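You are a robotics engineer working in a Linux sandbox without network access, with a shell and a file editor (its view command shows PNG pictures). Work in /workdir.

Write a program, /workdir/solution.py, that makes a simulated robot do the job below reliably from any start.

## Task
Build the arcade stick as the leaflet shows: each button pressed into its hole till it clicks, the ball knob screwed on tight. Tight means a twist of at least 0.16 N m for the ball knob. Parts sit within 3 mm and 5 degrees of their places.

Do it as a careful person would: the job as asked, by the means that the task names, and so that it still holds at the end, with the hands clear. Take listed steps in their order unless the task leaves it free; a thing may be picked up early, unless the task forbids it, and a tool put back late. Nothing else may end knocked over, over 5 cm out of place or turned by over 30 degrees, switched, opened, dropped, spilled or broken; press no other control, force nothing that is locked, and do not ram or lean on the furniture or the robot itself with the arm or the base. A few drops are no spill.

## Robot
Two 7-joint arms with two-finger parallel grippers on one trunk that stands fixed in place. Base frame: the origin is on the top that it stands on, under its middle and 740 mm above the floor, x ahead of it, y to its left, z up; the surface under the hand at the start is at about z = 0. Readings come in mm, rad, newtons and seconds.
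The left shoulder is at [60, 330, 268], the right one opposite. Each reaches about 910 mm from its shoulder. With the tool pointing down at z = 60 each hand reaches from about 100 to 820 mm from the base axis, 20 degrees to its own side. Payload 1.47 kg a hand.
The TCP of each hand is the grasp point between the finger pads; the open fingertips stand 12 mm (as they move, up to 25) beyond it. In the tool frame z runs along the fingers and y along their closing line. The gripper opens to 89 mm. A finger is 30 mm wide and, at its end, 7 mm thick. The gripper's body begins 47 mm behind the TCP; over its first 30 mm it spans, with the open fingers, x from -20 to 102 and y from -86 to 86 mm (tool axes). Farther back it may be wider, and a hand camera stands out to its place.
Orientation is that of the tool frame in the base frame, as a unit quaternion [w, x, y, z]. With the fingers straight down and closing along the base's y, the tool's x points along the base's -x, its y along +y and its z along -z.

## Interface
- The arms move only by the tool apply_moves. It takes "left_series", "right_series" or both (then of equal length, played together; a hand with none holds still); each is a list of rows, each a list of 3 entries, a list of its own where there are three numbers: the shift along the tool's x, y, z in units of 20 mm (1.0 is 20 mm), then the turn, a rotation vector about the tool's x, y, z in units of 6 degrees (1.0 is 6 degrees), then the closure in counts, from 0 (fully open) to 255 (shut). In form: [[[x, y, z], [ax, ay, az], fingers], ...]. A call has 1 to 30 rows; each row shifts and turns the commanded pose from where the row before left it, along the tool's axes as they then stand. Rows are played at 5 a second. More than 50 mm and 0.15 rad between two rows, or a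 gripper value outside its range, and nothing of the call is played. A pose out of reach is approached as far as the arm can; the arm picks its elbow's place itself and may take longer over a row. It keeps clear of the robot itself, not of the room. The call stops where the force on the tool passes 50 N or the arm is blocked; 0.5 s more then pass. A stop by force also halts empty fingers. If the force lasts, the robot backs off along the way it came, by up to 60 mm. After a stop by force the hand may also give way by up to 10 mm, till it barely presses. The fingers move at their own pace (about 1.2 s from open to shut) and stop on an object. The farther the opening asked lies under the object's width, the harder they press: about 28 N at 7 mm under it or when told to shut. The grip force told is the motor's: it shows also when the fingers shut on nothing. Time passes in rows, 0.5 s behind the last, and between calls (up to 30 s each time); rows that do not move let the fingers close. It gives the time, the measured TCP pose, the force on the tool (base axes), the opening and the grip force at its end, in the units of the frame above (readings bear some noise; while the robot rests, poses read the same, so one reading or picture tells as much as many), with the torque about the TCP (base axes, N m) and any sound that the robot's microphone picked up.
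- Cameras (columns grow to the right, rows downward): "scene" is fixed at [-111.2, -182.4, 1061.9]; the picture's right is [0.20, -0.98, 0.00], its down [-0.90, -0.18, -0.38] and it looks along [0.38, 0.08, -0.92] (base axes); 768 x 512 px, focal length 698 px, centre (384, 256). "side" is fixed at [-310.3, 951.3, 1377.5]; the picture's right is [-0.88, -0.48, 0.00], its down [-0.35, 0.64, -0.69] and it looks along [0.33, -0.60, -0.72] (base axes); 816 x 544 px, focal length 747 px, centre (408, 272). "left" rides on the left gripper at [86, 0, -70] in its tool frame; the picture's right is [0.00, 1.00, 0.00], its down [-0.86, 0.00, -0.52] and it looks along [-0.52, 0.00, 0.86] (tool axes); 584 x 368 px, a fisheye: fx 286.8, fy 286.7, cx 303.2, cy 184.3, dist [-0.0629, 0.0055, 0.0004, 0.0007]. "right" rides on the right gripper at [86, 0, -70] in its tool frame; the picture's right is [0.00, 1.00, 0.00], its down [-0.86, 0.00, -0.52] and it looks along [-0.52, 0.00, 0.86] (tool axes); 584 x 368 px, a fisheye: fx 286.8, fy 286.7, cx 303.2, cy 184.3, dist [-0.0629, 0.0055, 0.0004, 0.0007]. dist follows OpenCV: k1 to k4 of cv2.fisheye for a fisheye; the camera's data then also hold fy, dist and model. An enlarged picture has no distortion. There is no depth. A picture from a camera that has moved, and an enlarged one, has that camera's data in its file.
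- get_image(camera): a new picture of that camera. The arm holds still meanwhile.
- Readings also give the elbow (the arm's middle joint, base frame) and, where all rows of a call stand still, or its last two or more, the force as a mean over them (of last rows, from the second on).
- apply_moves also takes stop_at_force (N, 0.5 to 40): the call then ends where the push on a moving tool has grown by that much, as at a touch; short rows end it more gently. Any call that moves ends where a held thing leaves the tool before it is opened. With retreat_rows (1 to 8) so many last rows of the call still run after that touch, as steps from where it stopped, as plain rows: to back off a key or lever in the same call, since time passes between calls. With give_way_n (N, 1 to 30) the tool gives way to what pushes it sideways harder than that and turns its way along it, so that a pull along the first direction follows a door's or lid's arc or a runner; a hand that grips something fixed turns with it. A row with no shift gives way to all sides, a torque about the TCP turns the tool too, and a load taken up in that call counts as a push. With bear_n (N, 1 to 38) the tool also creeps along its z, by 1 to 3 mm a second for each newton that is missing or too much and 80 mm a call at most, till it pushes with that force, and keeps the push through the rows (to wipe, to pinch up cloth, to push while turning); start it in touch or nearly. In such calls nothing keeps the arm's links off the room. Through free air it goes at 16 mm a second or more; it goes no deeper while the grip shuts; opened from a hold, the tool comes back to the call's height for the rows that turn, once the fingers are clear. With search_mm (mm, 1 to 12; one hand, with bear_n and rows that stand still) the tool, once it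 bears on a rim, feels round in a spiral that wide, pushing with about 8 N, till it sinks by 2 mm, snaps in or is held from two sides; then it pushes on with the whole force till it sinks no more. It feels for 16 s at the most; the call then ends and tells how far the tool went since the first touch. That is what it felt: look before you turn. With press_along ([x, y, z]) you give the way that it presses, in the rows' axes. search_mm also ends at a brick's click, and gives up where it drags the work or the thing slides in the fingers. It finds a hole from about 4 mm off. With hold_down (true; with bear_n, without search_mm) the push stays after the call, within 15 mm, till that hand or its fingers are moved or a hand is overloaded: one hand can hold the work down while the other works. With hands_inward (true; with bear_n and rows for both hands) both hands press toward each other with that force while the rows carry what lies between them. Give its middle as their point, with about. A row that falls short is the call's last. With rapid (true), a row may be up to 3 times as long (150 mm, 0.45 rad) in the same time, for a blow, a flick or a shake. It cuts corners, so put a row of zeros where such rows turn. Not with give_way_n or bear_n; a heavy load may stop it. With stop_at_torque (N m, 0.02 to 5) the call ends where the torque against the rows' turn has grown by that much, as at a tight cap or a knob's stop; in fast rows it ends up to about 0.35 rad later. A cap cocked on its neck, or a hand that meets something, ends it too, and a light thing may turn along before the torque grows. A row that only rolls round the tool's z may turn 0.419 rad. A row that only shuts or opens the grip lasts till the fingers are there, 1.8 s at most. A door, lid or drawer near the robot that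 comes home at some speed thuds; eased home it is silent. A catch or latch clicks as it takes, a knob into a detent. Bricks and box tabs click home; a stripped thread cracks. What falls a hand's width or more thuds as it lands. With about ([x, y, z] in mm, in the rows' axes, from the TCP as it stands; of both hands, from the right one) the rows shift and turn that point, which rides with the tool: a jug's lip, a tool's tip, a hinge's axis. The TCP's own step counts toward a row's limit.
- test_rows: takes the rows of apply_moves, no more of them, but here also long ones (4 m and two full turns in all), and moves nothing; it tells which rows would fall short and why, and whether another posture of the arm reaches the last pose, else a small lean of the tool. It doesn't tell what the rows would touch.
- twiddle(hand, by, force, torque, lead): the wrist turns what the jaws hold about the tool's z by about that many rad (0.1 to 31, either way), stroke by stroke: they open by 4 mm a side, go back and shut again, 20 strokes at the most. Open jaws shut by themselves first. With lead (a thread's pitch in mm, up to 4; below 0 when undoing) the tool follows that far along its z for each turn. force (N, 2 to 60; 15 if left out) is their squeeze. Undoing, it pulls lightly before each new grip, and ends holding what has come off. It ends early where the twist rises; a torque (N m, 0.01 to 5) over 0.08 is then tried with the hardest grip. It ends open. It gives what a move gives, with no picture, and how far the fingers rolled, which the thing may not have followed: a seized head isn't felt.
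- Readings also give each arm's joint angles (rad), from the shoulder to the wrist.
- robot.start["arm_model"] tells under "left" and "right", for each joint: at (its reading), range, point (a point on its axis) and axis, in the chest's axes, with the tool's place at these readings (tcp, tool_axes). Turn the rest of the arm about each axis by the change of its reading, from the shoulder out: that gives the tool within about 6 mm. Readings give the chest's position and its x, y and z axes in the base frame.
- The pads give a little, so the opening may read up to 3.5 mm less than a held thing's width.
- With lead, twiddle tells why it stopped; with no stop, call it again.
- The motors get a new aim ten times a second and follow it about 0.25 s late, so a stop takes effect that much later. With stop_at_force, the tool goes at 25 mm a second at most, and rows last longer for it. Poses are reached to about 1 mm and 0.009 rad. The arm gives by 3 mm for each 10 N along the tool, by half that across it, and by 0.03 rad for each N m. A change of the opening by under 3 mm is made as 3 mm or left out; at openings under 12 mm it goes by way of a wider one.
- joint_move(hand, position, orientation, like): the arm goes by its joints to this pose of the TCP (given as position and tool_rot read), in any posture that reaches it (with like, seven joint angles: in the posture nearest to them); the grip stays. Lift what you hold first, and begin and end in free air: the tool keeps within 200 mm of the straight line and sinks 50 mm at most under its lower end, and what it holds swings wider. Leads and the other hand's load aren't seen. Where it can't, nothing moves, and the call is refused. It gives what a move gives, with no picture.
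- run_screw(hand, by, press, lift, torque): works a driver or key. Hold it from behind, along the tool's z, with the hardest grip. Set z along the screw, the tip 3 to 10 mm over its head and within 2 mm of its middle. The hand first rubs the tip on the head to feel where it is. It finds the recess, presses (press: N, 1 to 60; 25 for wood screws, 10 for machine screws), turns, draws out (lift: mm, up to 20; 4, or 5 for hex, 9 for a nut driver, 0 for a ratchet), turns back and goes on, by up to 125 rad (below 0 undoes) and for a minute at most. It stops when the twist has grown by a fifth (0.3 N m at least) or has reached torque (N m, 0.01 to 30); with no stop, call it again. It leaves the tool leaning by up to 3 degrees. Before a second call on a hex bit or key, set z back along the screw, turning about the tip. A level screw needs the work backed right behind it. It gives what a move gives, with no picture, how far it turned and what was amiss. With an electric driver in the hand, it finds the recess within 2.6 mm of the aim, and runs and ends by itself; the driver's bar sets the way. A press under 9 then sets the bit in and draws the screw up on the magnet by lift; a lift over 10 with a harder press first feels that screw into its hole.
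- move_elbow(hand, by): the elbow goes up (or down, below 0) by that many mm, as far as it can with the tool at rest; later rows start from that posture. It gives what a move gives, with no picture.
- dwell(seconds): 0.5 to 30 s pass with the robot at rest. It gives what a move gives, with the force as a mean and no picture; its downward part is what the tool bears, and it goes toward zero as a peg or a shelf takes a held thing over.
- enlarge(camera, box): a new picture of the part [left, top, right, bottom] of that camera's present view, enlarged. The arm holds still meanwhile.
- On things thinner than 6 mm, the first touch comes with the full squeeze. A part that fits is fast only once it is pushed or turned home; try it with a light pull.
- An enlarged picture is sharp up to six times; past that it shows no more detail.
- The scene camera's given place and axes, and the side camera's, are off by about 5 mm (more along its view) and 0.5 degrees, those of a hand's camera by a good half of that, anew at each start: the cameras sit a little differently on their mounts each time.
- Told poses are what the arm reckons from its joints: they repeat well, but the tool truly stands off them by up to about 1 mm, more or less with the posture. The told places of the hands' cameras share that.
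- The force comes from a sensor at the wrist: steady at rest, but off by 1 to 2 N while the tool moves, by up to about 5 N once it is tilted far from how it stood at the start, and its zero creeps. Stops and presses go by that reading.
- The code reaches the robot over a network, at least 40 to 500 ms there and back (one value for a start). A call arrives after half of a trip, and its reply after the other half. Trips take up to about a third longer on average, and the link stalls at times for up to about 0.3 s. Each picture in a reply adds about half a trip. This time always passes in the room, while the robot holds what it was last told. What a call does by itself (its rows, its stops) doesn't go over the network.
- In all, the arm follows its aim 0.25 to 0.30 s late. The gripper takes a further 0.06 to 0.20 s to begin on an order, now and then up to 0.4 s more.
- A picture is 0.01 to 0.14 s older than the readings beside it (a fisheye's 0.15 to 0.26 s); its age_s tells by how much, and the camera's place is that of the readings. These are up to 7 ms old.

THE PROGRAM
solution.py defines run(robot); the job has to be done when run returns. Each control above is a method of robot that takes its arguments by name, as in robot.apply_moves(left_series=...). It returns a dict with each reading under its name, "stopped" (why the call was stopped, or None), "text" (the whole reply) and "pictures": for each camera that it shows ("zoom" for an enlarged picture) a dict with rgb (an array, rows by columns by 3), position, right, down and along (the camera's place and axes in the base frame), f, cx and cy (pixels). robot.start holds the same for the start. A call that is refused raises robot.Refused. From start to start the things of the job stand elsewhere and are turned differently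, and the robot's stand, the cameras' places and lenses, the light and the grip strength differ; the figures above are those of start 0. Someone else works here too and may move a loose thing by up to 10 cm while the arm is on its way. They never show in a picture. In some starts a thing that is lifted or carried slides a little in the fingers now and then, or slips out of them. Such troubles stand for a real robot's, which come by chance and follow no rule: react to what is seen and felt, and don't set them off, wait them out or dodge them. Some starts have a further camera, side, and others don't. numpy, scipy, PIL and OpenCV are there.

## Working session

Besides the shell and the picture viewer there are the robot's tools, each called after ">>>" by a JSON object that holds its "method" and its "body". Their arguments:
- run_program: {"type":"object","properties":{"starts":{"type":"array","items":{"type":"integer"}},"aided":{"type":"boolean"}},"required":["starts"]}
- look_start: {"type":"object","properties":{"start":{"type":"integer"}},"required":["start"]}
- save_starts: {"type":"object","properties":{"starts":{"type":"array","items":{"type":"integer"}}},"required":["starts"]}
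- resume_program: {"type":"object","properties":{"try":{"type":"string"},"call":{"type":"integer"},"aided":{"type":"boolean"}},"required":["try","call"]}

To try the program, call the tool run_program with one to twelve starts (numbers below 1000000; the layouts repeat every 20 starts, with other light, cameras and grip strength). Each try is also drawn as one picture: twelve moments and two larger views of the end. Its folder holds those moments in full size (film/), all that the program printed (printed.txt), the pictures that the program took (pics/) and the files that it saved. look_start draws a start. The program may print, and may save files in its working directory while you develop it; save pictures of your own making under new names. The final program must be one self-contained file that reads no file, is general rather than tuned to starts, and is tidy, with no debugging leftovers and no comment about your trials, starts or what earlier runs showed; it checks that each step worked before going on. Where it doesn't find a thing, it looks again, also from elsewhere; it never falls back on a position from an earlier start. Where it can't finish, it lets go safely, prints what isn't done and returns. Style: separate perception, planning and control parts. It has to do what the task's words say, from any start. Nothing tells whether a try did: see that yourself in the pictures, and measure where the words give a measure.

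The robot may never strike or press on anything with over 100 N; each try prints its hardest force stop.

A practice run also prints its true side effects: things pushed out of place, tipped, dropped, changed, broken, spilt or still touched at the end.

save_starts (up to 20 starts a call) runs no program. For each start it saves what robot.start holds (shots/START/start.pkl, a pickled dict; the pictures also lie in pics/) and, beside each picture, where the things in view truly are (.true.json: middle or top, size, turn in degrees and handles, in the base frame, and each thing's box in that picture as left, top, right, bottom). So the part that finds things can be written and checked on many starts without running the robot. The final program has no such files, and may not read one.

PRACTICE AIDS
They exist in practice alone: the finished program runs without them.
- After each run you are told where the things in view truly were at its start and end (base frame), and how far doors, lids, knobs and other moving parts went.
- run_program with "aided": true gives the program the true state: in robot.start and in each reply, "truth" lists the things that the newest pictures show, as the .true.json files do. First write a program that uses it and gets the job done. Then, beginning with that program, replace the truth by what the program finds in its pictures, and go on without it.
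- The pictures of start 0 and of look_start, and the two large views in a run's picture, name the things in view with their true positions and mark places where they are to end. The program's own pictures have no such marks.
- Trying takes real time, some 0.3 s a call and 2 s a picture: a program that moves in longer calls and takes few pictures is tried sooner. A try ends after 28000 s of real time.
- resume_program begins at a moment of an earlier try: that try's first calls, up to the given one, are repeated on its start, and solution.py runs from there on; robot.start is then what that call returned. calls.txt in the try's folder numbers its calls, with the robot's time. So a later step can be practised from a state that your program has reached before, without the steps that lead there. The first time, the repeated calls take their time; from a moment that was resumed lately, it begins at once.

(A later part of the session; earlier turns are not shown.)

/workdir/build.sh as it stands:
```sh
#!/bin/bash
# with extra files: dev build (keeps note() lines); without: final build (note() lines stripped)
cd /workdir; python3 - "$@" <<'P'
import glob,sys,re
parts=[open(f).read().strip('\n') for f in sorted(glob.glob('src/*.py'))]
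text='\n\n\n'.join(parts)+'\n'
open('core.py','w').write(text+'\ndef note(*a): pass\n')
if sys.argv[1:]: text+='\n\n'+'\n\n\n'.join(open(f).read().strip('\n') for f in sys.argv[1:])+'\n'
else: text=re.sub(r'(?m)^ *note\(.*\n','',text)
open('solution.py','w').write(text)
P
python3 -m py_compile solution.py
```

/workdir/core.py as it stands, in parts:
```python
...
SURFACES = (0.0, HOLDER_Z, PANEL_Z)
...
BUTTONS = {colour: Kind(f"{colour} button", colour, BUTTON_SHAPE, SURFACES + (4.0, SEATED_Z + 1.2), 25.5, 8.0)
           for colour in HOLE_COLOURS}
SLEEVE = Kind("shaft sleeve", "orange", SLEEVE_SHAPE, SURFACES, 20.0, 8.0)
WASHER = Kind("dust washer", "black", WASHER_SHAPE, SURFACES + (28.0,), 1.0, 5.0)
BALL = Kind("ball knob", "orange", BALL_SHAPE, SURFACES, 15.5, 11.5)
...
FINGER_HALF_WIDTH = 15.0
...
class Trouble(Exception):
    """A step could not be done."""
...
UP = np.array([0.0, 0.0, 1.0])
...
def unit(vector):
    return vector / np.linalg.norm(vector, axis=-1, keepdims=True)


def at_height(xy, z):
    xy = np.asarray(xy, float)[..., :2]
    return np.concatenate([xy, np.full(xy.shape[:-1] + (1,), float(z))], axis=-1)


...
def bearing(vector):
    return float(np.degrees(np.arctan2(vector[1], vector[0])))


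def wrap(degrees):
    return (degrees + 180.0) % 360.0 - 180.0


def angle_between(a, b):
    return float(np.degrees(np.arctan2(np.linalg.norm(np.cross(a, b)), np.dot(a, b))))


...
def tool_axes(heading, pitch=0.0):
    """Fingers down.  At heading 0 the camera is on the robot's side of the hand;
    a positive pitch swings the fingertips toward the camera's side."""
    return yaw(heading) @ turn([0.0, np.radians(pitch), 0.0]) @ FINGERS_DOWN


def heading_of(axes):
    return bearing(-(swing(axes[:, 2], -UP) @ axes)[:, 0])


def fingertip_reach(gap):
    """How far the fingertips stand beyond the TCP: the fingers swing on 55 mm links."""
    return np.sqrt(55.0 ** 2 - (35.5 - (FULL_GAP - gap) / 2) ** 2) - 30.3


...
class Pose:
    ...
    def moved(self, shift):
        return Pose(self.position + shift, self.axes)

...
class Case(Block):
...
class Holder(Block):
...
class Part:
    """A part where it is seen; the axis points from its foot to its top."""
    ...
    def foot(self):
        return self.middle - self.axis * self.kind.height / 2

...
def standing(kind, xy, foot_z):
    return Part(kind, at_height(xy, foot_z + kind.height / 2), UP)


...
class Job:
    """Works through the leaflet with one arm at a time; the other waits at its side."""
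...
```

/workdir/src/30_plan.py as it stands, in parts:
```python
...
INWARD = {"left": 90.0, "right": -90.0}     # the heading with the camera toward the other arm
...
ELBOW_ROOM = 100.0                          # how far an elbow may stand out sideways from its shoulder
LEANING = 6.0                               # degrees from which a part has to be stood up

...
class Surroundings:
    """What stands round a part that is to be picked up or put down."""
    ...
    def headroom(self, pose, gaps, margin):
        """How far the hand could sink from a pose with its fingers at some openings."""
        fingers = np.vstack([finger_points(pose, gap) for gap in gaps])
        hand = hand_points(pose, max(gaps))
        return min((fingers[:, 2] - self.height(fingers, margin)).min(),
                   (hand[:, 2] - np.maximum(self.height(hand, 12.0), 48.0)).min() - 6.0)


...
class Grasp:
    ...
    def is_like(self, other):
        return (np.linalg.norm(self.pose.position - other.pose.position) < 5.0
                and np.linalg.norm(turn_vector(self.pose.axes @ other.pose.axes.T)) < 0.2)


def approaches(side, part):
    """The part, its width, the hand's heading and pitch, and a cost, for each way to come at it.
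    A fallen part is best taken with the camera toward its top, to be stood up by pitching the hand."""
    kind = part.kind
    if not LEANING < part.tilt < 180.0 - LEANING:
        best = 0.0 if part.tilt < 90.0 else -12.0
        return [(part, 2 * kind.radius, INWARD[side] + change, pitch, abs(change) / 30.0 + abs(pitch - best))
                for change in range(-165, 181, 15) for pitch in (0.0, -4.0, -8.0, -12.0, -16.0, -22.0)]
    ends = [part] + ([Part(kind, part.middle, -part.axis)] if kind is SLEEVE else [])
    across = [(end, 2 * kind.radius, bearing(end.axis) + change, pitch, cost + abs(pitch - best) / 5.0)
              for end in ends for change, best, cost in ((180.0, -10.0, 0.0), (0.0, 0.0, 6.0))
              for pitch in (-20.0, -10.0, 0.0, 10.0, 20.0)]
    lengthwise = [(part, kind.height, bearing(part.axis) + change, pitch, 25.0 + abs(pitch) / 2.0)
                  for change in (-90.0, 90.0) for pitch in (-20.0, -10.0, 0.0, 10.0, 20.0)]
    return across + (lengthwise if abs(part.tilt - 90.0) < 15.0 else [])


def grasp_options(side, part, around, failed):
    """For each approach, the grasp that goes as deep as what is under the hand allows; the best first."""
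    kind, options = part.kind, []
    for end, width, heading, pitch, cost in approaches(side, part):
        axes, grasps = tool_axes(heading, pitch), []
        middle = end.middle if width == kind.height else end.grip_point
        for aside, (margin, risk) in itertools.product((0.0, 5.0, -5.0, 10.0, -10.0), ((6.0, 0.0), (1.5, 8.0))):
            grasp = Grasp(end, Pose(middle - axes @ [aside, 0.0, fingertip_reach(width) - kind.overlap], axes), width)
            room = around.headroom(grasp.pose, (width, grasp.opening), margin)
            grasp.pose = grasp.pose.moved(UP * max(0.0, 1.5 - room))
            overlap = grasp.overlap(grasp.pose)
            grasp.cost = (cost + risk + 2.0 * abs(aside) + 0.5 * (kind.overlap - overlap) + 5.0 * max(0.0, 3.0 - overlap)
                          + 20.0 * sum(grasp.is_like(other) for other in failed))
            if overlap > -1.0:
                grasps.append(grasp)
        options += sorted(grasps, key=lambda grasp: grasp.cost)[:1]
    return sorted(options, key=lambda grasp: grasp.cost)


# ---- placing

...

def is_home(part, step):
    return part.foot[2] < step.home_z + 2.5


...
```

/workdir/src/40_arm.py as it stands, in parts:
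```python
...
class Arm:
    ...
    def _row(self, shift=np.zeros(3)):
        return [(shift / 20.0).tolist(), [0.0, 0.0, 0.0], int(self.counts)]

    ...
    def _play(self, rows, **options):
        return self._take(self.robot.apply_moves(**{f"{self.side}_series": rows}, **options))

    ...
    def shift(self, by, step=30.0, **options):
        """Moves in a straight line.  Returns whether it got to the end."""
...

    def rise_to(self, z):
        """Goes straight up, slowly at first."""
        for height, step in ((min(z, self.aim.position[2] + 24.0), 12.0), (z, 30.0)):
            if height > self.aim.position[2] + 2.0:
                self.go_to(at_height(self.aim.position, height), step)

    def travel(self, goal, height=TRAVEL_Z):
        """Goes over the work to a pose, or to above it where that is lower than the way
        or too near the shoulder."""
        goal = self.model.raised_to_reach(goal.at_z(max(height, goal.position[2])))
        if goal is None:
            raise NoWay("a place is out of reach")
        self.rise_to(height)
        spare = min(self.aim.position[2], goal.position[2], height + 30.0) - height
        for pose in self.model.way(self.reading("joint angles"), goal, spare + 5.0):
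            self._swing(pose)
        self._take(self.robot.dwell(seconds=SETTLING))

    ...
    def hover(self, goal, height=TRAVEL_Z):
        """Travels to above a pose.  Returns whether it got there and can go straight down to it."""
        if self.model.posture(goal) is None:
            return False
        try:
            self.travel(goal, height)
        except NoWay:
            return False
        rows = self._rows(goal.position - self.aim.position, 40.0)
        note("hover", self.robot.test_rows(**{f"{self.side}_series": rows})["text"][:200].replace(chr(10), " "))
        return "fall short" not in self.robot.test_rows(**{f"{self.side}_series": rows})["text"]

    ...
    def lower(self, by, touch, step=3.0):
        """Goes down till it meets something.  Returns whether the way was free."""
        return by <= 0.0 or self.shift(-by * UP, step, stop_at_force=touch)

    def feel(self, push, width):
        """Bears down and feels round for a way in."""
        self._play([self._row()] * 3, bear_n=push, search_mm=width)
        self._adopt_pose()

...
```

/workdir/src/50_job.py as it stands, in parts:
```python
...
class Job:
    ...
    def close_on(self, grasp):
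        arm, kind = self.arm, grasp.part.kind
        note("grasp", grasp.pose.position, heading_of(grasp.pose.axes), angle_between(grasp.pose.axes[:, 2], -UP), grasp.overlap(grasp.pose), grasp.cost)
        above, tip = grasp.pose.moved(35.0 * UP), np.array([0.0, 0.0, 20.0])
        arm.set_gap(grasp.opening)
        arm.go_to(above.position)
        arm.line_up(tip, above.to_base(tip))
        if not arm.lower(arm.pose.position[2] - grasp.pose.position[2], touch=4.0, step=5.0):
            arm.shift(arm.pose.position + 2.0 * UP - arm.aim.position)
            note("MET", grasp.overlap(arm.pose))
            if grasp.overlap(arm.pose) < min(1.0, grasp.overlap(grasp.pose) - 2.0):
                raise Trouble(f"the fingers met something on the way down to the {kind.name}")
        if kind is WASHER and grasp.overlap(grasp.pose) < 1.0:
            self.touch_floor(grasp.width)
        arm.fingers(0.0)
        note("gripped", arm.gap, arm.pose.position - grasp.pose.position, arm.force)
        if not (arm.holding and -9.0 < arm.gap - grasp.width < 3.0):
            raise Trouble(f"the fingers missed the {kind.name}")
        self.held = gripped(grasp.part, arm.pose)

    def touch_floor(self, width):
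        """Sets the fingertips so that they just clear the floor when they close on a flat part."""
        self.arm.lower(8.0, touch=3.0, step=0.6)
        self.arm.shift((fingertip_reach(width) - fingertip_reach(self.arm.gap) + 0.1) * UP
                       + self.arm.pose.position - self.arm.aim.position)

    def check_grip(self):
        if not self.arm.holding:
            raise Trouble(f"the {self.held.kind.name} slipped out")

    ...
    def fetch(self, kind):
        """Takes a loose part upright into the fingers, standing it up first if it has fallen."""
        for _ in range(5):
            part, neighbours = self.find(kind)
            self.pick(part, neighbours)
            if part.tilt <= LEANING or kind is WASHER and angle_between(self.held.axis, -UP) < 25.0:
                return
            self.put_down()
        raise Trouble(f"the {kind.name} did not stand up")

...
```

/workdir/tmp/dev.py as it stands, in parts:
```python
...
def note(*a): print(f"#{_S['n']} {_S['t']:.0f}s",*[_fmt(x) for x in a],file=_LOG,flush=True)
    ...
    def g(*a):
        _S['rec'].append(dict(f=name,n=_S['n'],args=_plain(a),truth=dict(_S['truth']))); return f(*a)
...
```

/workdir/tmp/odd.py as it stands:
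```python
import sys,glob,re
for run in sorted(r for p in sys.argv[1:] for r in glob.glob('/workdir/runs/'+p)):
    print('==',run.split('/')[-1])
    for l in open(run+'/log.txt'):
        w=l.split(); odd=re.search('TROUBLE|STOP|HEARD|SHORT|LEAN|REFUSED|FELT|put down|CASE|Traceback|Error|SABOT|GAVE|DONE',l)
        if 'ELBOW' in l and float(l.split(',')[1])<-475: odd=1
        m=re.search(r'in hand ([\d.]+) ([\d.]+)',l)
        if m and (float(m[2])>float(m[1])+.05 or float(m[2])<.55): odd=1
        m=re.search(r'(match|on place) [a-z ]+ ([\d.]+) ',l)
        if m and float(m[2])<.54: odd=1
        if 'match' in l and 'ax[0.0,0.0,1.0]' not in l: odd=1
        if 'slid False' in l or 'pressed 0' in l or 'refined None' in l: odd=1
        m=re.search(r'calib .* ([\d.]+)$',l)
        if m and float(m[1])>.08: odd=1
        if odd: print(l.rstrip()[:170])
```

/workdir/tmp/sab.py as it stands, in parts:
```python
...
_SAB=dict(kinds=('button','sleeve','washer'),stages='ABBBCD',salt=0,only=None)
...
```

```bash
cd /workdir; cut -c1-200 runs/027_start0/log.txt | grep -v "calib\|refined\|hover\|match" | head -70; ls runs/027_start0/pics | grep zoom | tr '\n' ' '
```

```text
#58 81s grasp [336.82,131.5,47.78] 90.0 0.0 5.0 0.0
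#65 93s gripped 36.0 [0.48,0.5,-0.48] [-0.02,0.09,-0.05]
#71 100s put down [344.48,22.52,75.94] 90.0 0.0 0.08
#73 107s   touched at [0.22,-0.02,0.36]
#86 124s washer dust washer@[345.22,21.75,52.0]ax[0.0,0.0,1.0]
#95 142s bear 0 10.0 touch 52.27 [345.2,21.8,52.28] 43.9
#103 155s  bearing [-2.76,1.71,10.01] [346.2,20.3,74.7]
#104 156s   STOP apply_moves stopped in row 1 (left hand): the held thing left the tool; the commanded pose is now the measured one
#104 156s  closed 0.0 [-0.1,-0.1,0.0] [346.7,20.1,78.8] 21.0
#107 160s  lifted 0.0 22.7 ([346.0,21.0,53.0],0)
#117 175s washer dust washer@[345.52,20.5,52.0]ax[0.0,0.0,1.0]
#126 194s bear 0 25.0 touch 52.11 [345.4,19.95,52.18] 43.9
#127 196s  bearing [-6.84,4.21,21.36] [346.0,17.2,75.5]
#128 198s  closed 4.8 [-1.79,5.88,25.49] [350.0,17.8,78.4] 4.6
#129 200s   STOP apply_moves stopped in row 2 (left hand): the held thing left the tool; the commanded pose is now the measured one
#129 200s TROUBLE the arm was stopped on its way
#141 218s washer dust washer@[346.32,12.8,52.0]ax[0.0,0.0,1.0]
#150 237s plain 20 0.0 touch 52.23 [346.76,12.37,53.02] 43.7
#151 239s   STOP apply_moves stopped in row 1 (left hand): the held thing left the tool; the commanded pose is now the measured one
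#151 239s  closed 0.0 [-0.49,0.74,4.73] [351.7,12.1,82.0] 22.3
#152 240s   STOP apply_moves stopped in row 3 (left hand): the held thing left the tool; the commanded pose is now the measured one
#152 240s TROUBLE the arm was stopped on its way
#164 258s washer dust washer@[346.27,1.8,52.0]ax[0.0,0.0,1.0]
#173 275s plain -20 0.0 touch 52.09 [346.34,1.88,52.82] 43.7
#174 277s   STOP apply_moves stopped in row 1 (left hand): the held thing left the tool; the commanded pose is now the measured one
#174 277s  closed 0.0 [0.27,1.26,3.9] [342.6,1.7,81.8] 22.2
#175 278s   STOP apply_moves stopped in row 3 (left hand): the held thing left the tool; the commanded pose is now the measured one
#175 278s TROUBLE the arm was stopped on its way
#187 296s washer dust washer@[345.77,-8.5,52.0]ax[0.0,0.0,1.0]
#193 309s part 0 35.0 touch 52.19 [345.95,-8.31,52.28] 44.4
#194 311s   STOP apply_moves stopped in row 1 (left hand): the held thing left the tool; the commanded pose is now the measured one
#194 311s  closed 34.3 [-0.2,0.36,3.15] [346.6,-8.0,78.9] 0.0
#197 314s  lifted 34.3 0.0 ([346.0,-9.0,53.0],0)
#207 329s washer dust washer@[345.77,-10.0,52.0]ax[0.0,0.0,1.0]
#212 342s bear 30 8.0 touch 52.16 [346.22,-10.4,53.18] 43.9
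#213 343s  bearing [-3.48,0.93,6.62] [346.3,-10.8,79.6]
#214 346s  closed 36.5 [-1.48,0.89,8.06] [346.9,-10.7,80.6] 27.3
#217 349s  lifted 36.5 27.5 ([347.0,-10.0,117.0],1)
#222 357s put down [344.48,22.34,80.2] 90.0 30.0 0.0
#224 362s   touched at [0.02,-0.94,0.8]
#237 379s washer dust washer@[345.22,21.5,52.0]ax[0.0,0.0,1.0]
#246 396s plain 8 0.0 touch 52.11 [345.75,21.39,52.49] 43.7
#247 398s   STOP apply_moves stopped in row 1 (left hand): the held thing left the tool; the commanded pose is now the measured one
#247 398s  closed 0.0 [-0.71,0.91,3.93] [355.8,22.0,80.1] 22.1
#248 399s   STOP apply_moves stopped in row 2 (left hand): the held thing left the tool; the commanded pose is now the measured one
#248 399s TROUBLE the arm was stopped on its way
#260 417s washer dust washer@[345.77,11.55,52.0]ax[0.0,0.0,1.0]
#269 435s part 20 35.0 touch 52.19 [346.11,11.0,52.83] 44.4
#270 437s  closed 36.5 [-0.35,0.42,2.07] [350.6,10.8,79.9] 26.6
#272 440s   STOP apply_moves stopped in row 4 (left hand): the held thing left the tool; the commanded pose is now the measured one
#272 440s TROUBLE the arm was stopped on its way
#282 454s washer dust washer@[346.32,9.75,52.0]ax[0.0,0.0,1.0]
#292 474s plain 45 0.0 touch 52.07 [346.91,9.61,53.48] 44.4
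#293 475s  closed 36.0 [-0.37,-0.28,1.48] [339.7,9.3,79.7] 27.6
#296 478s  lifted 36.0 28.0 ([346.0,10.0,119.0],0)
#302 488s put down [344.48,29.2,79.54] 90.0 45.0 0.0
#304 493s   touched at [-0.08,-0.5,0.26]
010_zoom.json 010_zoom.png 013_zoom.json 013_zoom.png 017_zoom.json 017_zoom.png 021_zoom.json 021_zoom.png 024_zoom.json 024_zoom.png 028_zoom.json 028_zoom.png 034_zoom.json 034_zoom.png 038_zoom.json 038_zoom.png 042_zoom.json 042_zoom.png 045_zoom.json 045_zoom.png 049_zoom.json 049_zoom.png 052_zoom.json 052_zoom.png 063_zoom.json 063_zoom.png 066_zoom.json 066_zoom.png 102_zoom.json 102_zoom.png 106_zoom.json 106_zoom.png 122_zoom.json 122_zoom.png 139_zoom.json 139_zoom.png 142_zoom.json 142_zoom.png 166_zoom.json 166_zoom.png 170_zoom.json 170_zoom.png 193_zoom.json 193_zoom.png 196_zoom.json 196_zoom.png 218_zoom.json 218_zoom.png 221_zoom.json 221_zoom.png 239_zoom.json 239_zoom.png 242_zoom.json 242_zoom.png 271_zoom.json 271_zoom.png 274_zoom.json 274_zoom.png 296_zoom.json 296_zoom.png 299_zoom.json 299_zoom.png 319_zoom.json 319_zoom.png 322_zoom.json 322_zoom.png 
```

```bash
cd /workdir; cat > tmp/ed.py <<'E'
def sub(p,a,b):
    p='/workdir/src/'+p; s=open(p).read(); assert s.count(a)==1,(p,a,s.count(a)); open(p,'w').write(s.replace(a,b))
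def between(p,a,b,new):
    p='/workdir/src/'+p; s=open(p).read(); assert s.count(a)==1,(p,a,s.count(a)); i=s.index(a); j=s.index(b,i) if b else len(s); open(p,'w').write(s[:i]+new+s[j:])
E
cd tmp; python3 - <<'E'
from ed import *
sub('30_plan.py','''np.maximum(self.height(hand, 12.0), 48.0)''','''np.maximum(self.height(hand, 12.0), 36.0)''')
between('30_plan.py','def grasp_options','# ---- placing','''def grasps_by_pads(side, part, around):
    """For each approach, grasps that go as deep as what is under the hand allows."""
    kind = part.kind
    for end, width, heading, pitch, cost in approaches(side, part):
        axes = tool_axes(heading, pitch)
        middle = end.middle if width == kind.height else end.grip_point
        for aside, (margin, risk) in itertools.product((0.0, 5.0, -5.0, 10.0, -10.0), ((6.0, 0.0), (1.5, 8.0))):
            grasp = Grasp(end, Pose(middle - axes @ [aside, 0.0, fingertip_reach(width) - kind.overlap], axes), width)
            room = around.headroom(grasp.pose, (width, grasp.opening), margin)
            grasp.pose = grasp.pose.moved(UP * max(0.0, 1.5 - room))
            overlap = grasp.overlap(grasp.pose)
            grasp.cost = cost + risk + 2.0 * abs(aside) + 0.5 * (kind.overlap - overlap) + 5.0 * max(0.0, 3.0 - overlap)
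            if overlap > -1.0:
                yield grasp


def grasps_by_corners(side, part, around):
    """Grasps of a flat part with the fingers' corners, since their rounded ends would ride over it."""
    width = 2 * part.kind.radius
    for change, (margin, risk) in itertools.product(range(-165, 181, 15), ((6.0, 0.0), (1.5, 8.0))):
        axes = tool_axes(INWARD[side] + change, 45.0)
        pose = Pose(part.foot + 3.0 * UP - axes @ [-FINGER_HALF_WIDTH, 0.0, fingertip_reach(width)], axes)
        grasp = Grasp(part, pose, width, abs(change) / 30.0 + risk)
        if around.headroom(pose, (width, grasp.opening), margin) > 1.5:
            yield grasp


def lies_flat(part):
    return part.kind is WASHER and part.tilt <= LEANING and np.abs(part.foot[2] - SURFACES).min() < 2.0


def grasp_options(side, part, around, failed):
    """The best grasp for each way to hold the hand, the best of all first."""
    options = {}
    for grasp in sorted((grasps_by_corners if lies_flat(part) else grasps_by_pads)(side, part, around),
                        key=lambda grasp: grasp.cost + 20.0 * sum(grasp.is_like(other) for other in failed)):
        options.setdefault(grasp.pose.axes.tobytes(), grasp)
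    return list(options.values())


''')
sub('30_plan.py','''def is_home(''','''def pitch_to_stand(held):
    """The hand's pitch at which a held part is upright."""
    return bearing([-held.axis[2], held.axis[0]])


def is_home(''')
sub('50_job.py','''kind is WASHER and angle_between(self.held.axis, -UP) < 25.0:''','''kind is WASHER and -15.0 < pitch_to_stand(self.held) < 52.0:''')
sub('50_job.py','''        if kind is WASHER and grasp.overlap(grasp.pose) < 1.0:
            self.touch_floor(grasp.width)
''','''        if lies_flat(grasp.part):
            arm.lower(8.0, touch=3.0, step=1.0)
''')
between('50_job.py','    def touch_floor','    def check_grip','')
sub('40_arm.py','''        self._play([self._row()] * 3, bear_n=push, search_mm=width)''','''        self._play([self._row()] * 3, bear_n=push, search_mm=width, press_along=(-UP @ self.aim.axes).tolist())''')
between('40_arm.py','    def rise_to','    def travel','''    def rise_to(self, z):
        """Goes straight up, slowly at first, and on after a stop for a part that slipped out."""
        for height, step in ((min(z, self.aim.position[2] + 24.0), 12.0), (z, 30.0), (z, 30.0)):
            if height > self.aim.position[2] + 2.0:
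                self.shift(at_height(self.aim.position, height) - self.aim.position, step)
        if z > self.aim.position[2] + 2.0:
            raise Trouble("the arm was stopped on its way up")

''')
E
cd ..; ./build.sh tmp/dev.py tmp/sab.py tmp/s1.py; cat tmp/s1.py
```

```text
_SAB.update(only=('sleeve','washer','ball'),kinds=('sleeve','washer'),stages='ABBB')
ATTEMPTS=4
```

```bash
cd /workdir; cat > tmp/s2.py <<'E'
_close=Job.close_on; _slid=set()
def _close_on(job,grasp):
    k=grasp.part.kind
    if k is not BALL or k in _slid: return _close(job,grasp)
    _slid.add(k); r=np.random.default_rng(int(abs(job.arms['left'].lens['position'][0])*100)); d=np.array([r.choice([-1,1])*r.uniform(3,8),0,-r.uniform(0,5)])
    grasp.pose=grasp.pose.moved(grasp.pose.axes@d); _close(job,grasp); job.held.middle=job.held.middle+d; note('SABOTAGE slide',-d)
Job.close_on=_close_on
E
./build.sh tmp/dev.py tmp/sab.py tmp/s1.py tmp/s2.py
```

```text
(no output)
```

>>> {"method": "run_program", "body": {"starts": [0,15,5,7], "aided": true}}

```text
start 0: the program ran to its end; ended at 405 s after 264 calls; force stops 0; side effects: none; picture: runs/028_start0/film.png
truly, at the start (base frame, mm): shaft sleeve middle [337.0, 196.0, 33.0], turned -90.0 degrees; dust washer middle [337.0, 132.0, 29.0], turned -90.0 degrees; green arcade button middle [215.0, 191.0, 20.0], turned -90.0 degrees; red arcade button middle [215.0, 129.0, 20.0], turned -90.0 degrees; yellow arcade button middle [238.0, 247.0, 16.0], turned -34.0 degrees; blue arcade button middle [273.0, 129.0, 20.0], turned -90.0 degrees; yellow arcade button middle [215.0, -309.0, 20.0], turned -90.0 degrees; blue arcade button middle [284.0, -464.0, 16.0], turned 23.0 degrees; red arcade button middle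 [273.0, -309.0, 20.0], turned -90.0 degrees; green arcade button middle [226.0, -421.0, 16.0], turned 84.0 degrees; ball knob middle [337.0, -340.0, 37.0], turned -90.0 degrees; arcade stick leaflet middle [517.0, -357.0, 133.0], turned -91.0 degrees; teal t-shirt middle [530.0, 34.0, 46.0], its own corners (two of the hem, then the upper outer ends) [[629.0, -9.0, 2.0], [597.0, 10.0, 2.0], [627.0, 73.0, 31.0], [626.0, 60.0, 4.0]], the middle of its top edge [472.0, 55.0, 79.0], 13% lying open; sleeve holder middle [277.0, 160.0, 16.0], turned -90.0 degrees; ball holder middle [277.0, -340.0, 14.0], turned -90.0 degrees; arcade stick case middle [282.0, -90.0, 45.0], turned -90.0 degrees
truly, at the end (base frame, mm): shaft sleeve middle [282.0, -2.0, 65.0], turned -90.0 degrees; dust washer middle [296.0, 78.0, 8.0], turned 37.0 degrees; green arcade button middle [216.0, 191.0, 20.0], turned -90.0 degrees; red arcade button middle [216.0, 129.0, 20.0], turned -90.0 degrees; yellow arcade button middle [238.0, 247.0, 16.0], turned -34.0 degrees; blue arcade button middle [274.0, 129.0, 20.0], turned -90.0 degrees; yellow arcade button middle [215.0, -309.0, 20.0], turned -90.0 degrees; blue arcade button middle [284.0, -464.0, 16.0], turned 23.0 degrees; red arcade button middle [273.0, -309.0, 20.0], turned -90.0 degrees; green arcade button middle [226.0, -421.0, 16.0], turned 84.0 degrees; ball knob middle [337.0, -340.0, 37.0], turned -90.0 degrees; green lead middle [344.0, 420.0, 3.0]; ball holder middle [277.0, -340.0, 14.0], turned -90.0 degrees; green jack plug middle [217.0, 398.0, 7.0], turned -101.0 degrees; green jack plug middle [217.0, 442.0, 7.0], turned -111.0 degrees; yellow lead middle [344.0, 490.0, 3.0]
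gave up dust washer the fingers have no room round the dust washer
Stopped: the fingers have no room round the dust washer
Not done: yellow button, yellow button, green button, green button, blue button, blue button, shaft sleeve, dust washer, ball knob

start 15: the program ran to its end; ended at 576 s after 308 calls; force stops 0; side effects: none; picture: runs/028_start15/film.png
truly, at the start (base frame, mm): shaft sleeve middle [337.0, 396.0, 33.0], turned -90.0 degrees; dust washer middle [337.0, 332.0, 29.0], turned -90.0 degrees; green arcade button middle [215.0, 391.0, 20.0], turned -90.0 degrees; red arcade button middle [215.0, 329.0, 20.0], turned -90.0 degrees; yellow arcade button middle [273.0, 391.0, 20.0], turned -90.0 degrees; blue arcade button middle [273.0, 329.0, 20.0], turned -90.0 degrees; yellow arcade button middle [223.0, -101.0, 20.0], turned -91.0 degrees; blue arcade button middle [230.0, -271.0, 16.0], turned -22.0 degrees; red arcade button middle [281.0, -102.0, 20.0], turned -91.0 degrees; green arcade button middle [290.0, -251.0, 16.0], turned -158.0 degrees; ball knob middle [345.0, -134.0, 37.0], turned -91.0 degrees; sleeve holder middle [277.0, 360.0, 16.0], turned -90.0 degrees; teal t-shirt middle [530.0, 234.0, 46.0], its own corners (two of the hem, then the upper outer ends) [[629.0, 191.0, 2.0], [597.0, 210.0, 2.0], [627.0, 273.0, 31.0], [626.0, 260.0, 4.0]], the middle of its top edge [472.0, 255.0, 79.0], 13% lying open; arcade stick case middle [282.0, 110.0, 45.0], turned -90.0 degrees; green lead middle [344.0, 620.0, 3.0]; green jack plug middle [217.0, 598.0, 7.0], turned -101.0 degrees
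truly, at the end (base frame, mm): shaft sleeve middle [282.0, 198.0, 65.0], turned -84.0 degrees; dust washer middle [282.0, 199.0, 53.0], turned 96.0 degrees; green arcade button middle [215.0, 391.0, 20.0], turned -90.0 degrees; red arcade button middle [215.0, 329.0, 20.0], turned -90.0 degrees; yellow arcade button middle [273.0, 391.0, 20.0], turned -90.0 degrees; blue arcade button middle [273.0, 329.0, 20.0], turned -90.0 degrees; yellow arcade button middle [223.0, -101.0, 20.0], turned -91.0 degrees; blue arcade button middle [230.0, -271.0, 16.0], turned -22.0 degrees; red arcade button middle [281.0, -102.0, 20.0], turned -91.0 degrees; green arcade button middle [290.0, -251.0, 16.0], turned -158.0 degrees; ball knob middle [282.0, 198.0, 97.0], turned -89.0 degrees; sleeve holder middle [277.0, 360.0, 16.0], turned -90.0 degrees; blue lead middle [344.0, -495.0, 3.0]; blue jack plug middle [217.0, -473.0, 7.0], turned 94.0 degrees; blue jack plug middle [217.0, -517.0, 7.0], turned -94.0 degrees; green jack plug middle [217.0, 598.0, 7.0], turned -101.0 degrees
Not done: yellow button, green button, green button, blue button, blue button, shaft sleeve, dust washer, ball knob

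start 5: the program ran to its end; ended at 639 s after 349 calls; force stops 0; side effects: none; picture: runs/028_start5/film.png
truly, at the start (base frame, mm): shaft sleeve middle [337.0, 296.0, 33.0], turned -90.0 degrees; dust washer middle [337.0, 232.0, 29.0], turned -90.0 degrees; green arcade button middle [215.0, 291.0, 20.0], turned -90.0 degrees; red arcade button middle [215.0, 229.0, 20.0], turned -90.0 degrees; yellow arcade button middle [273.0, 291.0, 20.0], turned -90.0 degrees; blue arcade button middle [273.0, 229.0, 20.0], turned -90.0 degrees; yellow arcade button middle [232.0, -202.0, 20.0], turned -89.0 degrees; blue arcade button middle [256.0, -353.0, 16.0], turned 155.0 degrees; red arcade button middle [290.0, -201.0, 20.0], turned -89.0 degrees; green arcade button middle [291.0, -263.0, 20.0], turned -89.0 degrees; ball knob middle [355.0, -231.0, 37.0], turned -89.0 degrees; arcade stick leaflet middle [556.0, -211.0, 133.0], turned -101.0 degrees; teal t-shirt middle [530.0, 134.0, 46.0], its own corners (two of the hem, then the upper outer ends) [[629.0, 91.0, 2.0], [597.0, 110.0, 2.0], [627.0, 173.0, 31.0], [626.0, 160.0, 4.0]], the middle of its top edge [472.0, 155.0, 79.0], 13% lying open; sleeve holder middle [277.0, 260.0, 16.0], turned -90.0 degrees; arcade stick case middle [282.0, 10.0, 45.0], turned -90.0 degrees; ball holder middle [295.0, -232.0, 14.0], turned -89.0 degrees
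truly, at the end (base frame, mm): shaft sleeve middle [282.0, 98.0, 65.0], turned 155.0 degrees; dust washer middle [282.0, 97.0, 53.0], turned -77.0 degrees; green arcade button middle [215.0, 291.0, 20.0], turned -90.0 degrees; red arcade button middle [215.0, 229.0, 20.0], turned -90.0 degrees; yellow arcade button middle [273.0, 291.0, 20.0], turned -90.0 degrees; blue arcade button middle [273.0, 229.0, 20.0], turned -90.0 degrees; yellow arcade button middle [232.0, -202.0, 20.0], turned -89.0 degrees; blue arcade button middle [256.0, -353.0, 16.0], turned 155.0 degrees; red arcade button middle [290.0, -201.0, 20.0], turned -89.0 degrees; green arcade button middle [291.0, -263.0, 20.0], turned -89.0 degrees; ball knob middle [282.0, 98.0, 97.0], turned -89.0 degrees; green jack plug middle [217.0, 498.0, 7.0], turned -101.0 degrees; green lead middle [344.0, 520.0, 3.0]; sleeve holder middle [277.0, 260.0, 16.0], turned -90.0 degrees; green jack plug middle [217.0, 542.0, 7.0], turned -111.0 degrees; ball holder middle [295.0, -232.0, 14.0], turned -89.0 degrees
Not done: yellow button, green button, green button, blue button, blue button, shaft sleeve, dust washer, ball knob

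start 7: the program ran to its end; ended at 450 s after 310 calls; force stops 0; side effects: none; picture: runs/028_start7/film.png
truly, at the start (base frame, mm): shaft sleeve middle [337.0, 196.0, 33.0], turned -90.0 degrees; dust washer middle [337.0, 132.0, 29.0], turned -90.0 degrees; green arcade button middle [215.0, 191.0, 20.0], turned -90.0 degrees; red arcade button middle [215.0, 129.0, 20.0], turned -90.0 degrees; yellow arcade button middle [273.0, 191.0, 20.0], turned -90.0 degrees; blue arcade button middle [273.0, 129.0, 20.0], turned -90.0 degrees; yellow arcade button middle [215.0, -309.0, 20.0], turned -90.0 degrees; blue arcade button middle [297.0, -450.0, 16.0], turned 83.0 degrees; red arcade button middle [273.0, -309.0, 20.0], turned -90.0 degrees; green arcade button middle [238.0, -424.0, 16.0], turned 37.0 degrees; ball knob middle [337.0, -340.0, 37.0], turned -90.0 degrees; teal t-shirt middle [530.0, 34.0, 46.0], its own corners (two of the hem, then the upper outer ends) [[629.0, -9.0, 2.0], [597.0, 10.0, 2.0], [627.0, 73.0, 31.0], [626.0, 60.0, 4.0]], the middle of its top edge [472.0, 55.0, 79.0], 13% lying open; sleeve holder middle [277.0, 160.0, 16.0], turned -90.0 degrees; arcade stick case middle [282.0, -90.0, 45.0], turned -90.0 degrees; arcade stick leaflet middle [555.0, -304.0, 133.0], turned -99.0 degrees; ball holder middle [277.0, -340.0, 14.0], turned -90.0 degrees
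truly, at the end (base frame, mm): shaft sleeve middle [282.0, -2.0, 65.0], turned -90.0 degrees; dust washer middle [347.0, 78.0, 9.0], turned 160.0 degrees; green arcade button middle [215.0, 191.0, 20.0], turned -90.0 degrees; red arcade button middle [215.0, 129.0, 20.0], turned -90.0 degrees; yellow arcade button middle [273.0, 191.0, 20.0], turned -90.0 degrees; blue arcade button middle [273.0, 129.0, 20.0], turned -90.0 degrees; yellow arcade button middle [215.0, -309.0, 20.0], turned -90.0 degrees; blue arcade button middle [297.0, -450.0, 16.0], turned 83.0 degrees; red arcade button middle [273.0, -309.0, 20.0], turned -90.0 degrees; green arcade button middle [238.0, -424.0, 16.0], turned 37.0 degrees; ball knob middle [337.0, -340.0, 37.0], turned -90.0 degrees; green lead middle [344.0, 420.0, 3.0]; ball holder middle [277.0, -340.0, 14.0], turned -90.0 degrees; green jack plug middle [217.0, 398.0, 7.0], turned -101.0 degrees; green jack plug middle [217.0, 442.0, 7.0], turned -111.0 degrees; yellow lead middle [344.0, 490.0, 3.0]
gave up dust washer the fingers have no room round the dust washer
Stopped: the fingers have no room round the dust washer
Not done: yellow button, yellow button, green button, green button, blue button, blue button, shaft sleeve, dust washer, ball knob
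```

```bash
cd /workdir; python3 tmp/odd.py '028*' | grep -v "match\|on place" | cut -c1-165 | head -100; grep -h "off centre\|twisted" runs/028*/log.txt
```

```text
== 028_start0
#85 127s SABOTAGE shaft sleeve B 0.17 -10 tcp [45.16,251.83] now (([54.45,285.93],33.0,0))
#85 127s TROUBLE the shaft sleeve slipped out
#135 196s DONE shaft sleeve
#160 235s   HEARD thud
#163 239s SABOTAGE dust washer B 0.45 -10 tcp [30.67,161.1] now (([33.36,189.21],21.0,0))
#163 239s TROUBLE the dust washer slipped out
#197 286s   STOP apply_moves stopped in row 4 (left hand): the held thing left the tool; the commanded pose is now the measured one
#199 289s TROUBLE the dust washer slipped out
#223 326s TROUBLE the fingers have no room round the dust washer
#262 395s TROUBLE the fingers have no room round the dust washer
#262 395s GAVE UP dust washer the fingers have no room round the dust washer
== 028_start15
#79 111s   HEARD thud
#82 115s SABOTAGE shaft sleeve B 0.36 0 tcp [35.17,214.27] now (([46.11,255.36],33.0,0))
#82 115s TROUBLE the shaft sleeve slipped out
#132 174s DONE shaft sleeve
#153 202s   HEARD thud
#156 206s SABOTAGE dust washer B 0.3 20 tcp [38.2,180.95] now (([49.41,197.24],25.0,17))
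#156 206s TROUBLE the dust washer slipped out
#192 254s put down [343.68,215.3,79.24] 90.0 17.5 0.42
#242 318s DONE dust washer
#272 364s SABOTAGE slide [-4.64,-0.0,4.94]
#278 370s in hand 0.4 0.72 [-6.05,0.2,5.8]
#306 572s DONE ball knob
== 028_start5
#83 113s SABOTAGE shaft sleeve B 0.6 0 tcp [21.51,166.55] now (([15.79,200.04],27.0,90))
#83 113s TROUBLE the shaft sleeve slipped out
#120 158s put down [344.16,120.66,83.38] 90.0 15.0 85.15
#154 205s put down [344.16,142.98,77.35] 90.0 75.0 2.44
#202 268s DONE shaft sleeve
#224 299s SABOTAGE dust washer A 0.2 0 tcp [55.73,222.09] now (([56.23,222.19],29.0,0))
#224 299s TROUBLE the dust washer slipped out
#274 361s DONE dust washer
#308 412s SABOTAGE slide [-6.15,-0.0,0.98]
#314 418s in hand 0.27 0.85 [-5.55,0.0,-0.05]
#347 635s DONE ball knob
== 028_start7
#83 114s SABOTAGE shaft sleeve A 0.1 0 tcp [54.65,285.74] now (([54.35,285.24],33.0,0))
#83 114s TROUBLE the shaft sleeve slipped out
#137 182s DONE shaft sleeve
#165 220s SABOTAGE dust washer A 0.23 10 tcp [55.78,221.31] now (([64.81,167.11],9.0,28))
#165 220s TROUBLE the dust washer slipped out
#212 287s TROUBLE the fingers have no room round the dust washer
#251 349s TROUBLE the fingers have no room round the dust washer
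#308 440s TROUBLE the fingers have no room round the dust washer
#308 440s GAVE UP dust washer the fingers have no room round the dust washer
#280 373s off centre [-6.23,0.0,4.19] 0.26
#297 561s twisted True the twist at the wrist rose to the torque asked for
#320 427s off centre [-5.98,0.0,-1.43] 0.0
#338 626s twisted True the twist at the wrist rose to the torque asked for
```

```bash
cd /workdir; grep -A9 "^#163.*TROUBLE" runs/028_start0/log.txt | cut -c1-200; grep "^#2[0-9][0-9]" runs/028_start0/log.txt | grep "match\|washer"| cut -c1-200 | head; grep -A14 "^#156.*TROUBLE" runs/028_start15/log.txt | cut -c1-160;  grep "match" runs/028_start7/log.txt | cut -c1-160; grep -h hover runs/028*/log.txt | cut -d' ' -f3-12 | sort | uniq -c
```

```text
#163 239s TROUBLE the dust washer slipped out
#174 252s on place dust washer 0.13 [0.0,-0.2,22.8]
#183 264s match dust washer 0.68 dust washer@[315.08,97.81,20.0]ax[0.0,0.0,1.0]
#186 269s hover every row is in reach
#187 269s grasp [313.47,103.8,50.42] 105.0 45.0 -1.41 8.5
#195 283s gripped 37.2 [0.13,0.6,-2.62] [0.21,1.26,2.81]
#197 286s   STOP apply_moves stopped in row 4 (left hand): the held thing left the tool; the commanded pose is now the measured one
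#199 289s TROUBLE the dust washer slipped out
#211 305s on place dust washer 0.14 [2.4,2.4,17.35]
#223 326s washer 0.75 0.44
#211 305s on place dust washer 0.14 [2.4,2.4,17.35]
#223 326s washer 0.75 0.44
#223 326s match dust washer 0.58 dust washer@[296.1,77.13,7.64]ax[-0.17,-0.38,0.91]
#223 326s TROUBLE the fingers have no room round the dust washer
#232 344s on place dust washer 0.15 [2.4,2.15,17.15]
#244 362s washer 0.29 0.75
#244 362s washer 0.29 0.35
#244 362s match dust washer 0.0 None
#253 377s washer 0.44 0.51
#253 377s washer 0.25 0.56
#156 206s TROUBLE the dust washer slipped out
#167 218s on place dust washer 0.14 [0.0,0.7,21.2]
#176 228s washer 0.69 0.6
#176 228s match dust washer 0.69 dust washer@[331.34,306.22,23.65]ax[-0.04,-0.31,0.95]
#179 236s hover every row is in reach
#180 236s grasp [331.3,305.91,45.28] -96.8 0.0 3.1 6.95
#186 246s gripped 37.3 [-0.1,-0.01,0.72] [0.11,0.13,0.05]
#191 254s hover every row is in reach
#192 254s put down [343.68,215.3,79.24] 90.0 17.5 0.42
#194 258s   touched at [0.22,-0.4,0.66]
#207 274s match dust washer 0.66 dust washer@[344.3,220.16,52.0]ax[0.0,0.0,1.0]
#211 279s hover every row is in reach
#212 279s grasp [344.3,226.37,82.42] 90.0 45.0 -1.41 0.0
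#219 290s gripped 36.5 [0.9,0.63,-2.52] [-0.23,-0.14,3.04]
#224 295s refined [0.24,-0.17,0.0]
#66 91s match shaft sleeve 0.73 shaft sleeve@[337.5,196.34,20.0]ax[0.0,0.0,1.0]
#103 138s match shaft sleeve 0.72 shaft sleeve@[337.25,196.18,20.0]ax[0.0,0.0,1.0]
#146 194s match dust washer 0.62 dust washer@[337.18,132.12,28.0]ax[0.0,0.0,1.0]
#188 250s match dust washer 0.0 None
#194 257s match dust washer 0.0 None
#200 266s match dust washer 0.0 None
#212 287s match dust washer 0.55 dust washer@[347.27,77.54,8.25]ax[0.11,0.42,0.9]
#233 318s match dust washer 0.0 None
#239 326s match dust washer 0.0 None
#251 349s match dust washer 0.57 dust washer@[347.26,77.88,9.11]ax[0.12,0.43,0.89]
#269 375s match dust washer 0.0 None
#278 390s match dust washer 0.25 dust washer@[337.81,136.64,17.84]ax[0.32,0.27,0.91]
#284 399s match dust washer 0.0 None
#293 414s match dust washer 0.0 None
#299 423s match dust washer 0.0 None
#308 440s match dust washer 0.57 dust washer@[347.22,77.66,8.64]ax[0.11,0.41,0.91]
     25 hover every row is in reach
```

```bash
cd /workdir/tmp; python3 - <<'E'
from ed import *
between('30_plan.py','    for change, (margin, risk) in itertools.product(range(-165','def lies_flat','''    for change, pitch, (margin, risk) in itertools.product(range(-165, 181, 15), (58.0, 45.0), MARGINS):
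        axes = tool_axes(INWARD[side] + change, pitch)
        pose = Pose(part.foot + 4.0 * UP - axes @ [-FINGER_HALF_WIDTH, 0.0, fingertip_reach(width) - 2.0], axes)
        grasp = Grasp(part, pose, width, abs(change) / 30.0 + risk - pitch)
        if around.headroom(pose, (width, grasp.opening), margin) > 1.5:
            yield grasp


''')
sub('30_plan.py','''itertools.product((0.0, 5.0, -5.0, 10.0, -10.0), ((6.0, 0.0), (1.5, 8.0))):''','''itertools.product(np.linspace(-10.0, 10.0, 9), MARGINS):''')
sub('30_plan.py','''LEANING = 6.0 ''','''MARGINS = ((6.0, 0.0), (1.5, 8.0), (0.3, 20.0))     # between a finger and other things, each with its cost
LEANING = 6.0 ''')
between('30_plan.py','    across = [(end','def grasps_by_pads','''    skews = (0.0, -8.0, 8.0) + ((-16.0, 16.0, -24.0, 24.0, -32.0, 32.0) if kind is WASHER else (-16.0, 16.0))
    tries = list(itertools.product(skews, (-20.0, -10.0, 0.0, 10.0, 20.0)))
    across = [(end, 2 * kind.radius, bearing(end.axis) + change + skew, pitch, cost + abs(skew) + abs(pitch - best) / 5.0)
              for end in ends for change, best, cost in ((180.0, -10.0, 0.0), (0.0, 0.0, 6.0)) for skew, pitch in tries]
    lengthwise = [(part, kind.height, bearing(part.axis) + change + skew, pitch, 25.0 + abs(skew) + abs(pitch) / 2.0)
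                  for change in (-90.0, 90.0) for skew, pitch in tries]
    return across + (lengthwise if abs(part.tilt - 90.0) < 15.0 else [])


''')
sub('50_job.py','< pitch_to_stand(self.held) < 52.0','< pitch_to_stand(self.held) < 62.0')
sub('40_arm.py','''        note("hover", self.robot.test_rows(**{f"{self.side}_series": rows})["text"][:200].replace(chr(10), " "))
''','')
E
cd ..; cat > tmp/s1.py <<'E'
_SAB.update(only=('washer',),kinds=('washer',),stages='ABBB')
ATTEMPTS=4
E
./build.sh tmp/dev.py tmp/sab.py tmp/s1.py; cat > tmp/v18.py <<'E'
from rec import *
import time
case=Case(np.array([282.,-90]),0.); around=Surroundings(case,[Holder(np.array([277.,160]),0.)],[])
for part in (Part(WASHER,np.array([347.2,77.8,9.5]),unit(np.array([.11,.42,.9]))),Part(WASHER,np.array([296,77.5,8.5]),unit(np.array([-.17,-.38,.91]))),standing(WASHER,(315,97.8),20.),standing(WASHER,(300,77.5),0.),standing(WASHER,(150,77.5),0.),
             Part(BUTTONS['red'],np.array([300,77.5,15.5]),unit(np.array([1,.1,.09]))),Part(BUTTONS['red'],np.array([300,77.5,15.5]),unit(np.array([.2,1,.09]))),Part(BUTTONS['red'],np.array([300,77.5,16]),-UP),standing(BUTTONS['red'],(300,77.5),0.),
             Part(SLEEVE,np.array([300,72,6.5]),unit(np.array([.2,1,.0]))),Part(SLEEVE,np.array([300,72,6.5]),unit(np.array([1,.2,.0]))),Part(SLEEVE,np.array([300,80,6.5]),unit(np.array([1,1,.0]))),standing(BALL,(300,77.5),0.)):
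    t=time.time(); o=grasp_options('left',part,around,[])
    print(part.kind.name,part.axis.round(1),len(o),round(time.time()-t,1),[(round(heading_of(g.pose.axes)),round(angle_between(g.pose.axes[:,2],-UP)),round(g.overlap(g.pose),1),round(g.cost)) for g in o[:3]])
E
python3 tmp/v18.py
```

```text
dust washer [0.1 0.4 0.9] 5 1.1 [(-89, 10, np.float64(5.0), 24), (-89, 0, np.float64(5.0), 26), (91, 0, np.float64(5.0), 30)]
dust washer [-0.2 -0.4  0.9] 4 1.1 [(-90, 0, np.float64(5.0), 38), (-90, 10, np.float64(4.5), 52), (90, 20, np.float64(2.3), 55)]
dust washer [0. 0. 1.] 13 0.1 [(90, 58, np.float64(0.4), -58), (75, 58, np.float64(0.4), -58), (105, 58, np.float64(0.4), -58)]
dust washer [0. 0. 1.] 0 0.1 []
dust washer [0. 0. 1.] 3 0.1 [(165, 45, np.float64(-0.1), -42), (135, 45, np.float64(-0.1), -36), (180, 45, np.float64(-0.1), -34)]
red button [1.  0.1 0.1] 9 1.2 [(-92, 0, np.float64(8.8), 53), (-92, 10, np.float64(9.1), 57), (88, 10, np.float64(8.1), 58)]
red button [0.2 1.  0.1] 4 1.2 [(-93, 20, np.float64(4.3), 35), (87, 20, np.float64(4.3), 43), (-85, 20, np.float64(4.3), 55)]
red button [-0. -0. -1.] 17 1.7 [(-90, 8, np.float64(8.0), 18), (-90, 12, np.float64(8.0), 19), (-90, 4, np.float64(8.0), 22)]
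red button [0. 0. 1.] 17 1.7 [(-90, 0, np.float64(8.0), 14), (-90, 4, np.float64(8.0), 18), (-90, 8, np.float64(8.0), 22)]
shaft sleeve [0.2 1.  0. ] 0 1.7 []
shaft sleeve [1.  0.2 0. ] 0 1.8 []
shaft sleeve [0.7 0.7 0. ] 0 1.8 []
ball knob [0. 0. 1.] 6 1.8 [(-90, 0, np.float64(11.5), 14), (-90, 4, np.float64(11.5), 18), (-90, 8, np.float64(3.6), 31)]
```

```bash
cd /workdir/tmp; python3 - <<'E'
from ed import *
between('30_plan.py','    skews = (0.0','    across = [(end','''    with_case = wrap(4.0 * (case.heading - bearing(part.axis))) / 4.0
    tries = list(itertools.product((0.0, -10.0, 10.0, -20.0, 20.0, with_case), (-20.0, -10.0, 0.0, 10.0, 20.0)))
''')
sub('30_plan.py','def approaches(side, part):','def approaches(side, part, case):')
sub('30_plan.py','in approaches(side, part):','in approaches(side, part, around.case):')
E
cd ..; ./build.sh tmp/dev.py tmp/sab.py tmp/s1.py; python3 tmp/v18.py | sed 's/np.float64//g'
```

```text
dust washer [0.1 0.4 0.9] 4 0.7 [(-90, 0, (5.0), 25), (90, 0, (5.0), 29), (-90, 10, (5.0), 35)]
dust washer [-0.2 -0.4  0.9] 4 0.7 [(-90, 0, (5.0), 38), (-90, 10, (4.5), 52), (90, 20, (2.3), 55)]
dust washer [0. 0. 1.] 13 0.1 [(90, 58, (0.4), -58), (75, 58, (0.4), -58), (105, 58, (0.4), -58)]
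dust washer [0. 0. 1.] 0 0.1 []
dust washer [0. 0. 1.] 3 0.1 [(165, 45, (-0.1), -42), (135, 45, (-0.1), -36), (180, 45, (-0.1), -34)]
red button [1.  0.1 0.1] 12 1.4 [(-90, 0, (8.8), 38), (-90, 10, (9.0), 55), (90, 10, (3.4), 58)]
red button [0.2 1.  0.1] 11 1.4 [(-90, 10, (5.5), 36), (-91, 20, (4.3), 37), (-90, 20, (4.3), 38)]
red button [-0. -0. -1.] 17 1.7 [(-90, 8, (8.0), 18), (-90, 12, (8.0), 19), (-90, 4, (8.0), 22)]
red button [0. 0. 1.] 17 1.7 [(-90, 0, (8.0), 14), (-90, 4, (8.0), 18), (-90, 8, (8.0), 22)]
shaft sleeve [0.2 1.  0. ] 7 2.1 [(-90, 0, (5.0), 23), (-91, 0, (5.0), 34), (-91, 10, (2.6), 35)]
shaft sleeve [1.  0.2 0. ] 3 2.1 [(-90, 0, (5.0), 56), (-89, 0, (5.0), 66), (-90, 10, (2.0), 79)]
shaft sleeve [0.7 0.7 0. ] 3 2.1 [(-90, 0, (5.0), 84), (-90, 10, (3.8), 102), (90, 20, (3.2), 107)]
ball knob [0. 0. 1.] 6 1.8 [(-90, 0, (11.5), 14), (-90, 4, (11.5), 18), (-90, 8, (3.6), 31)]
```

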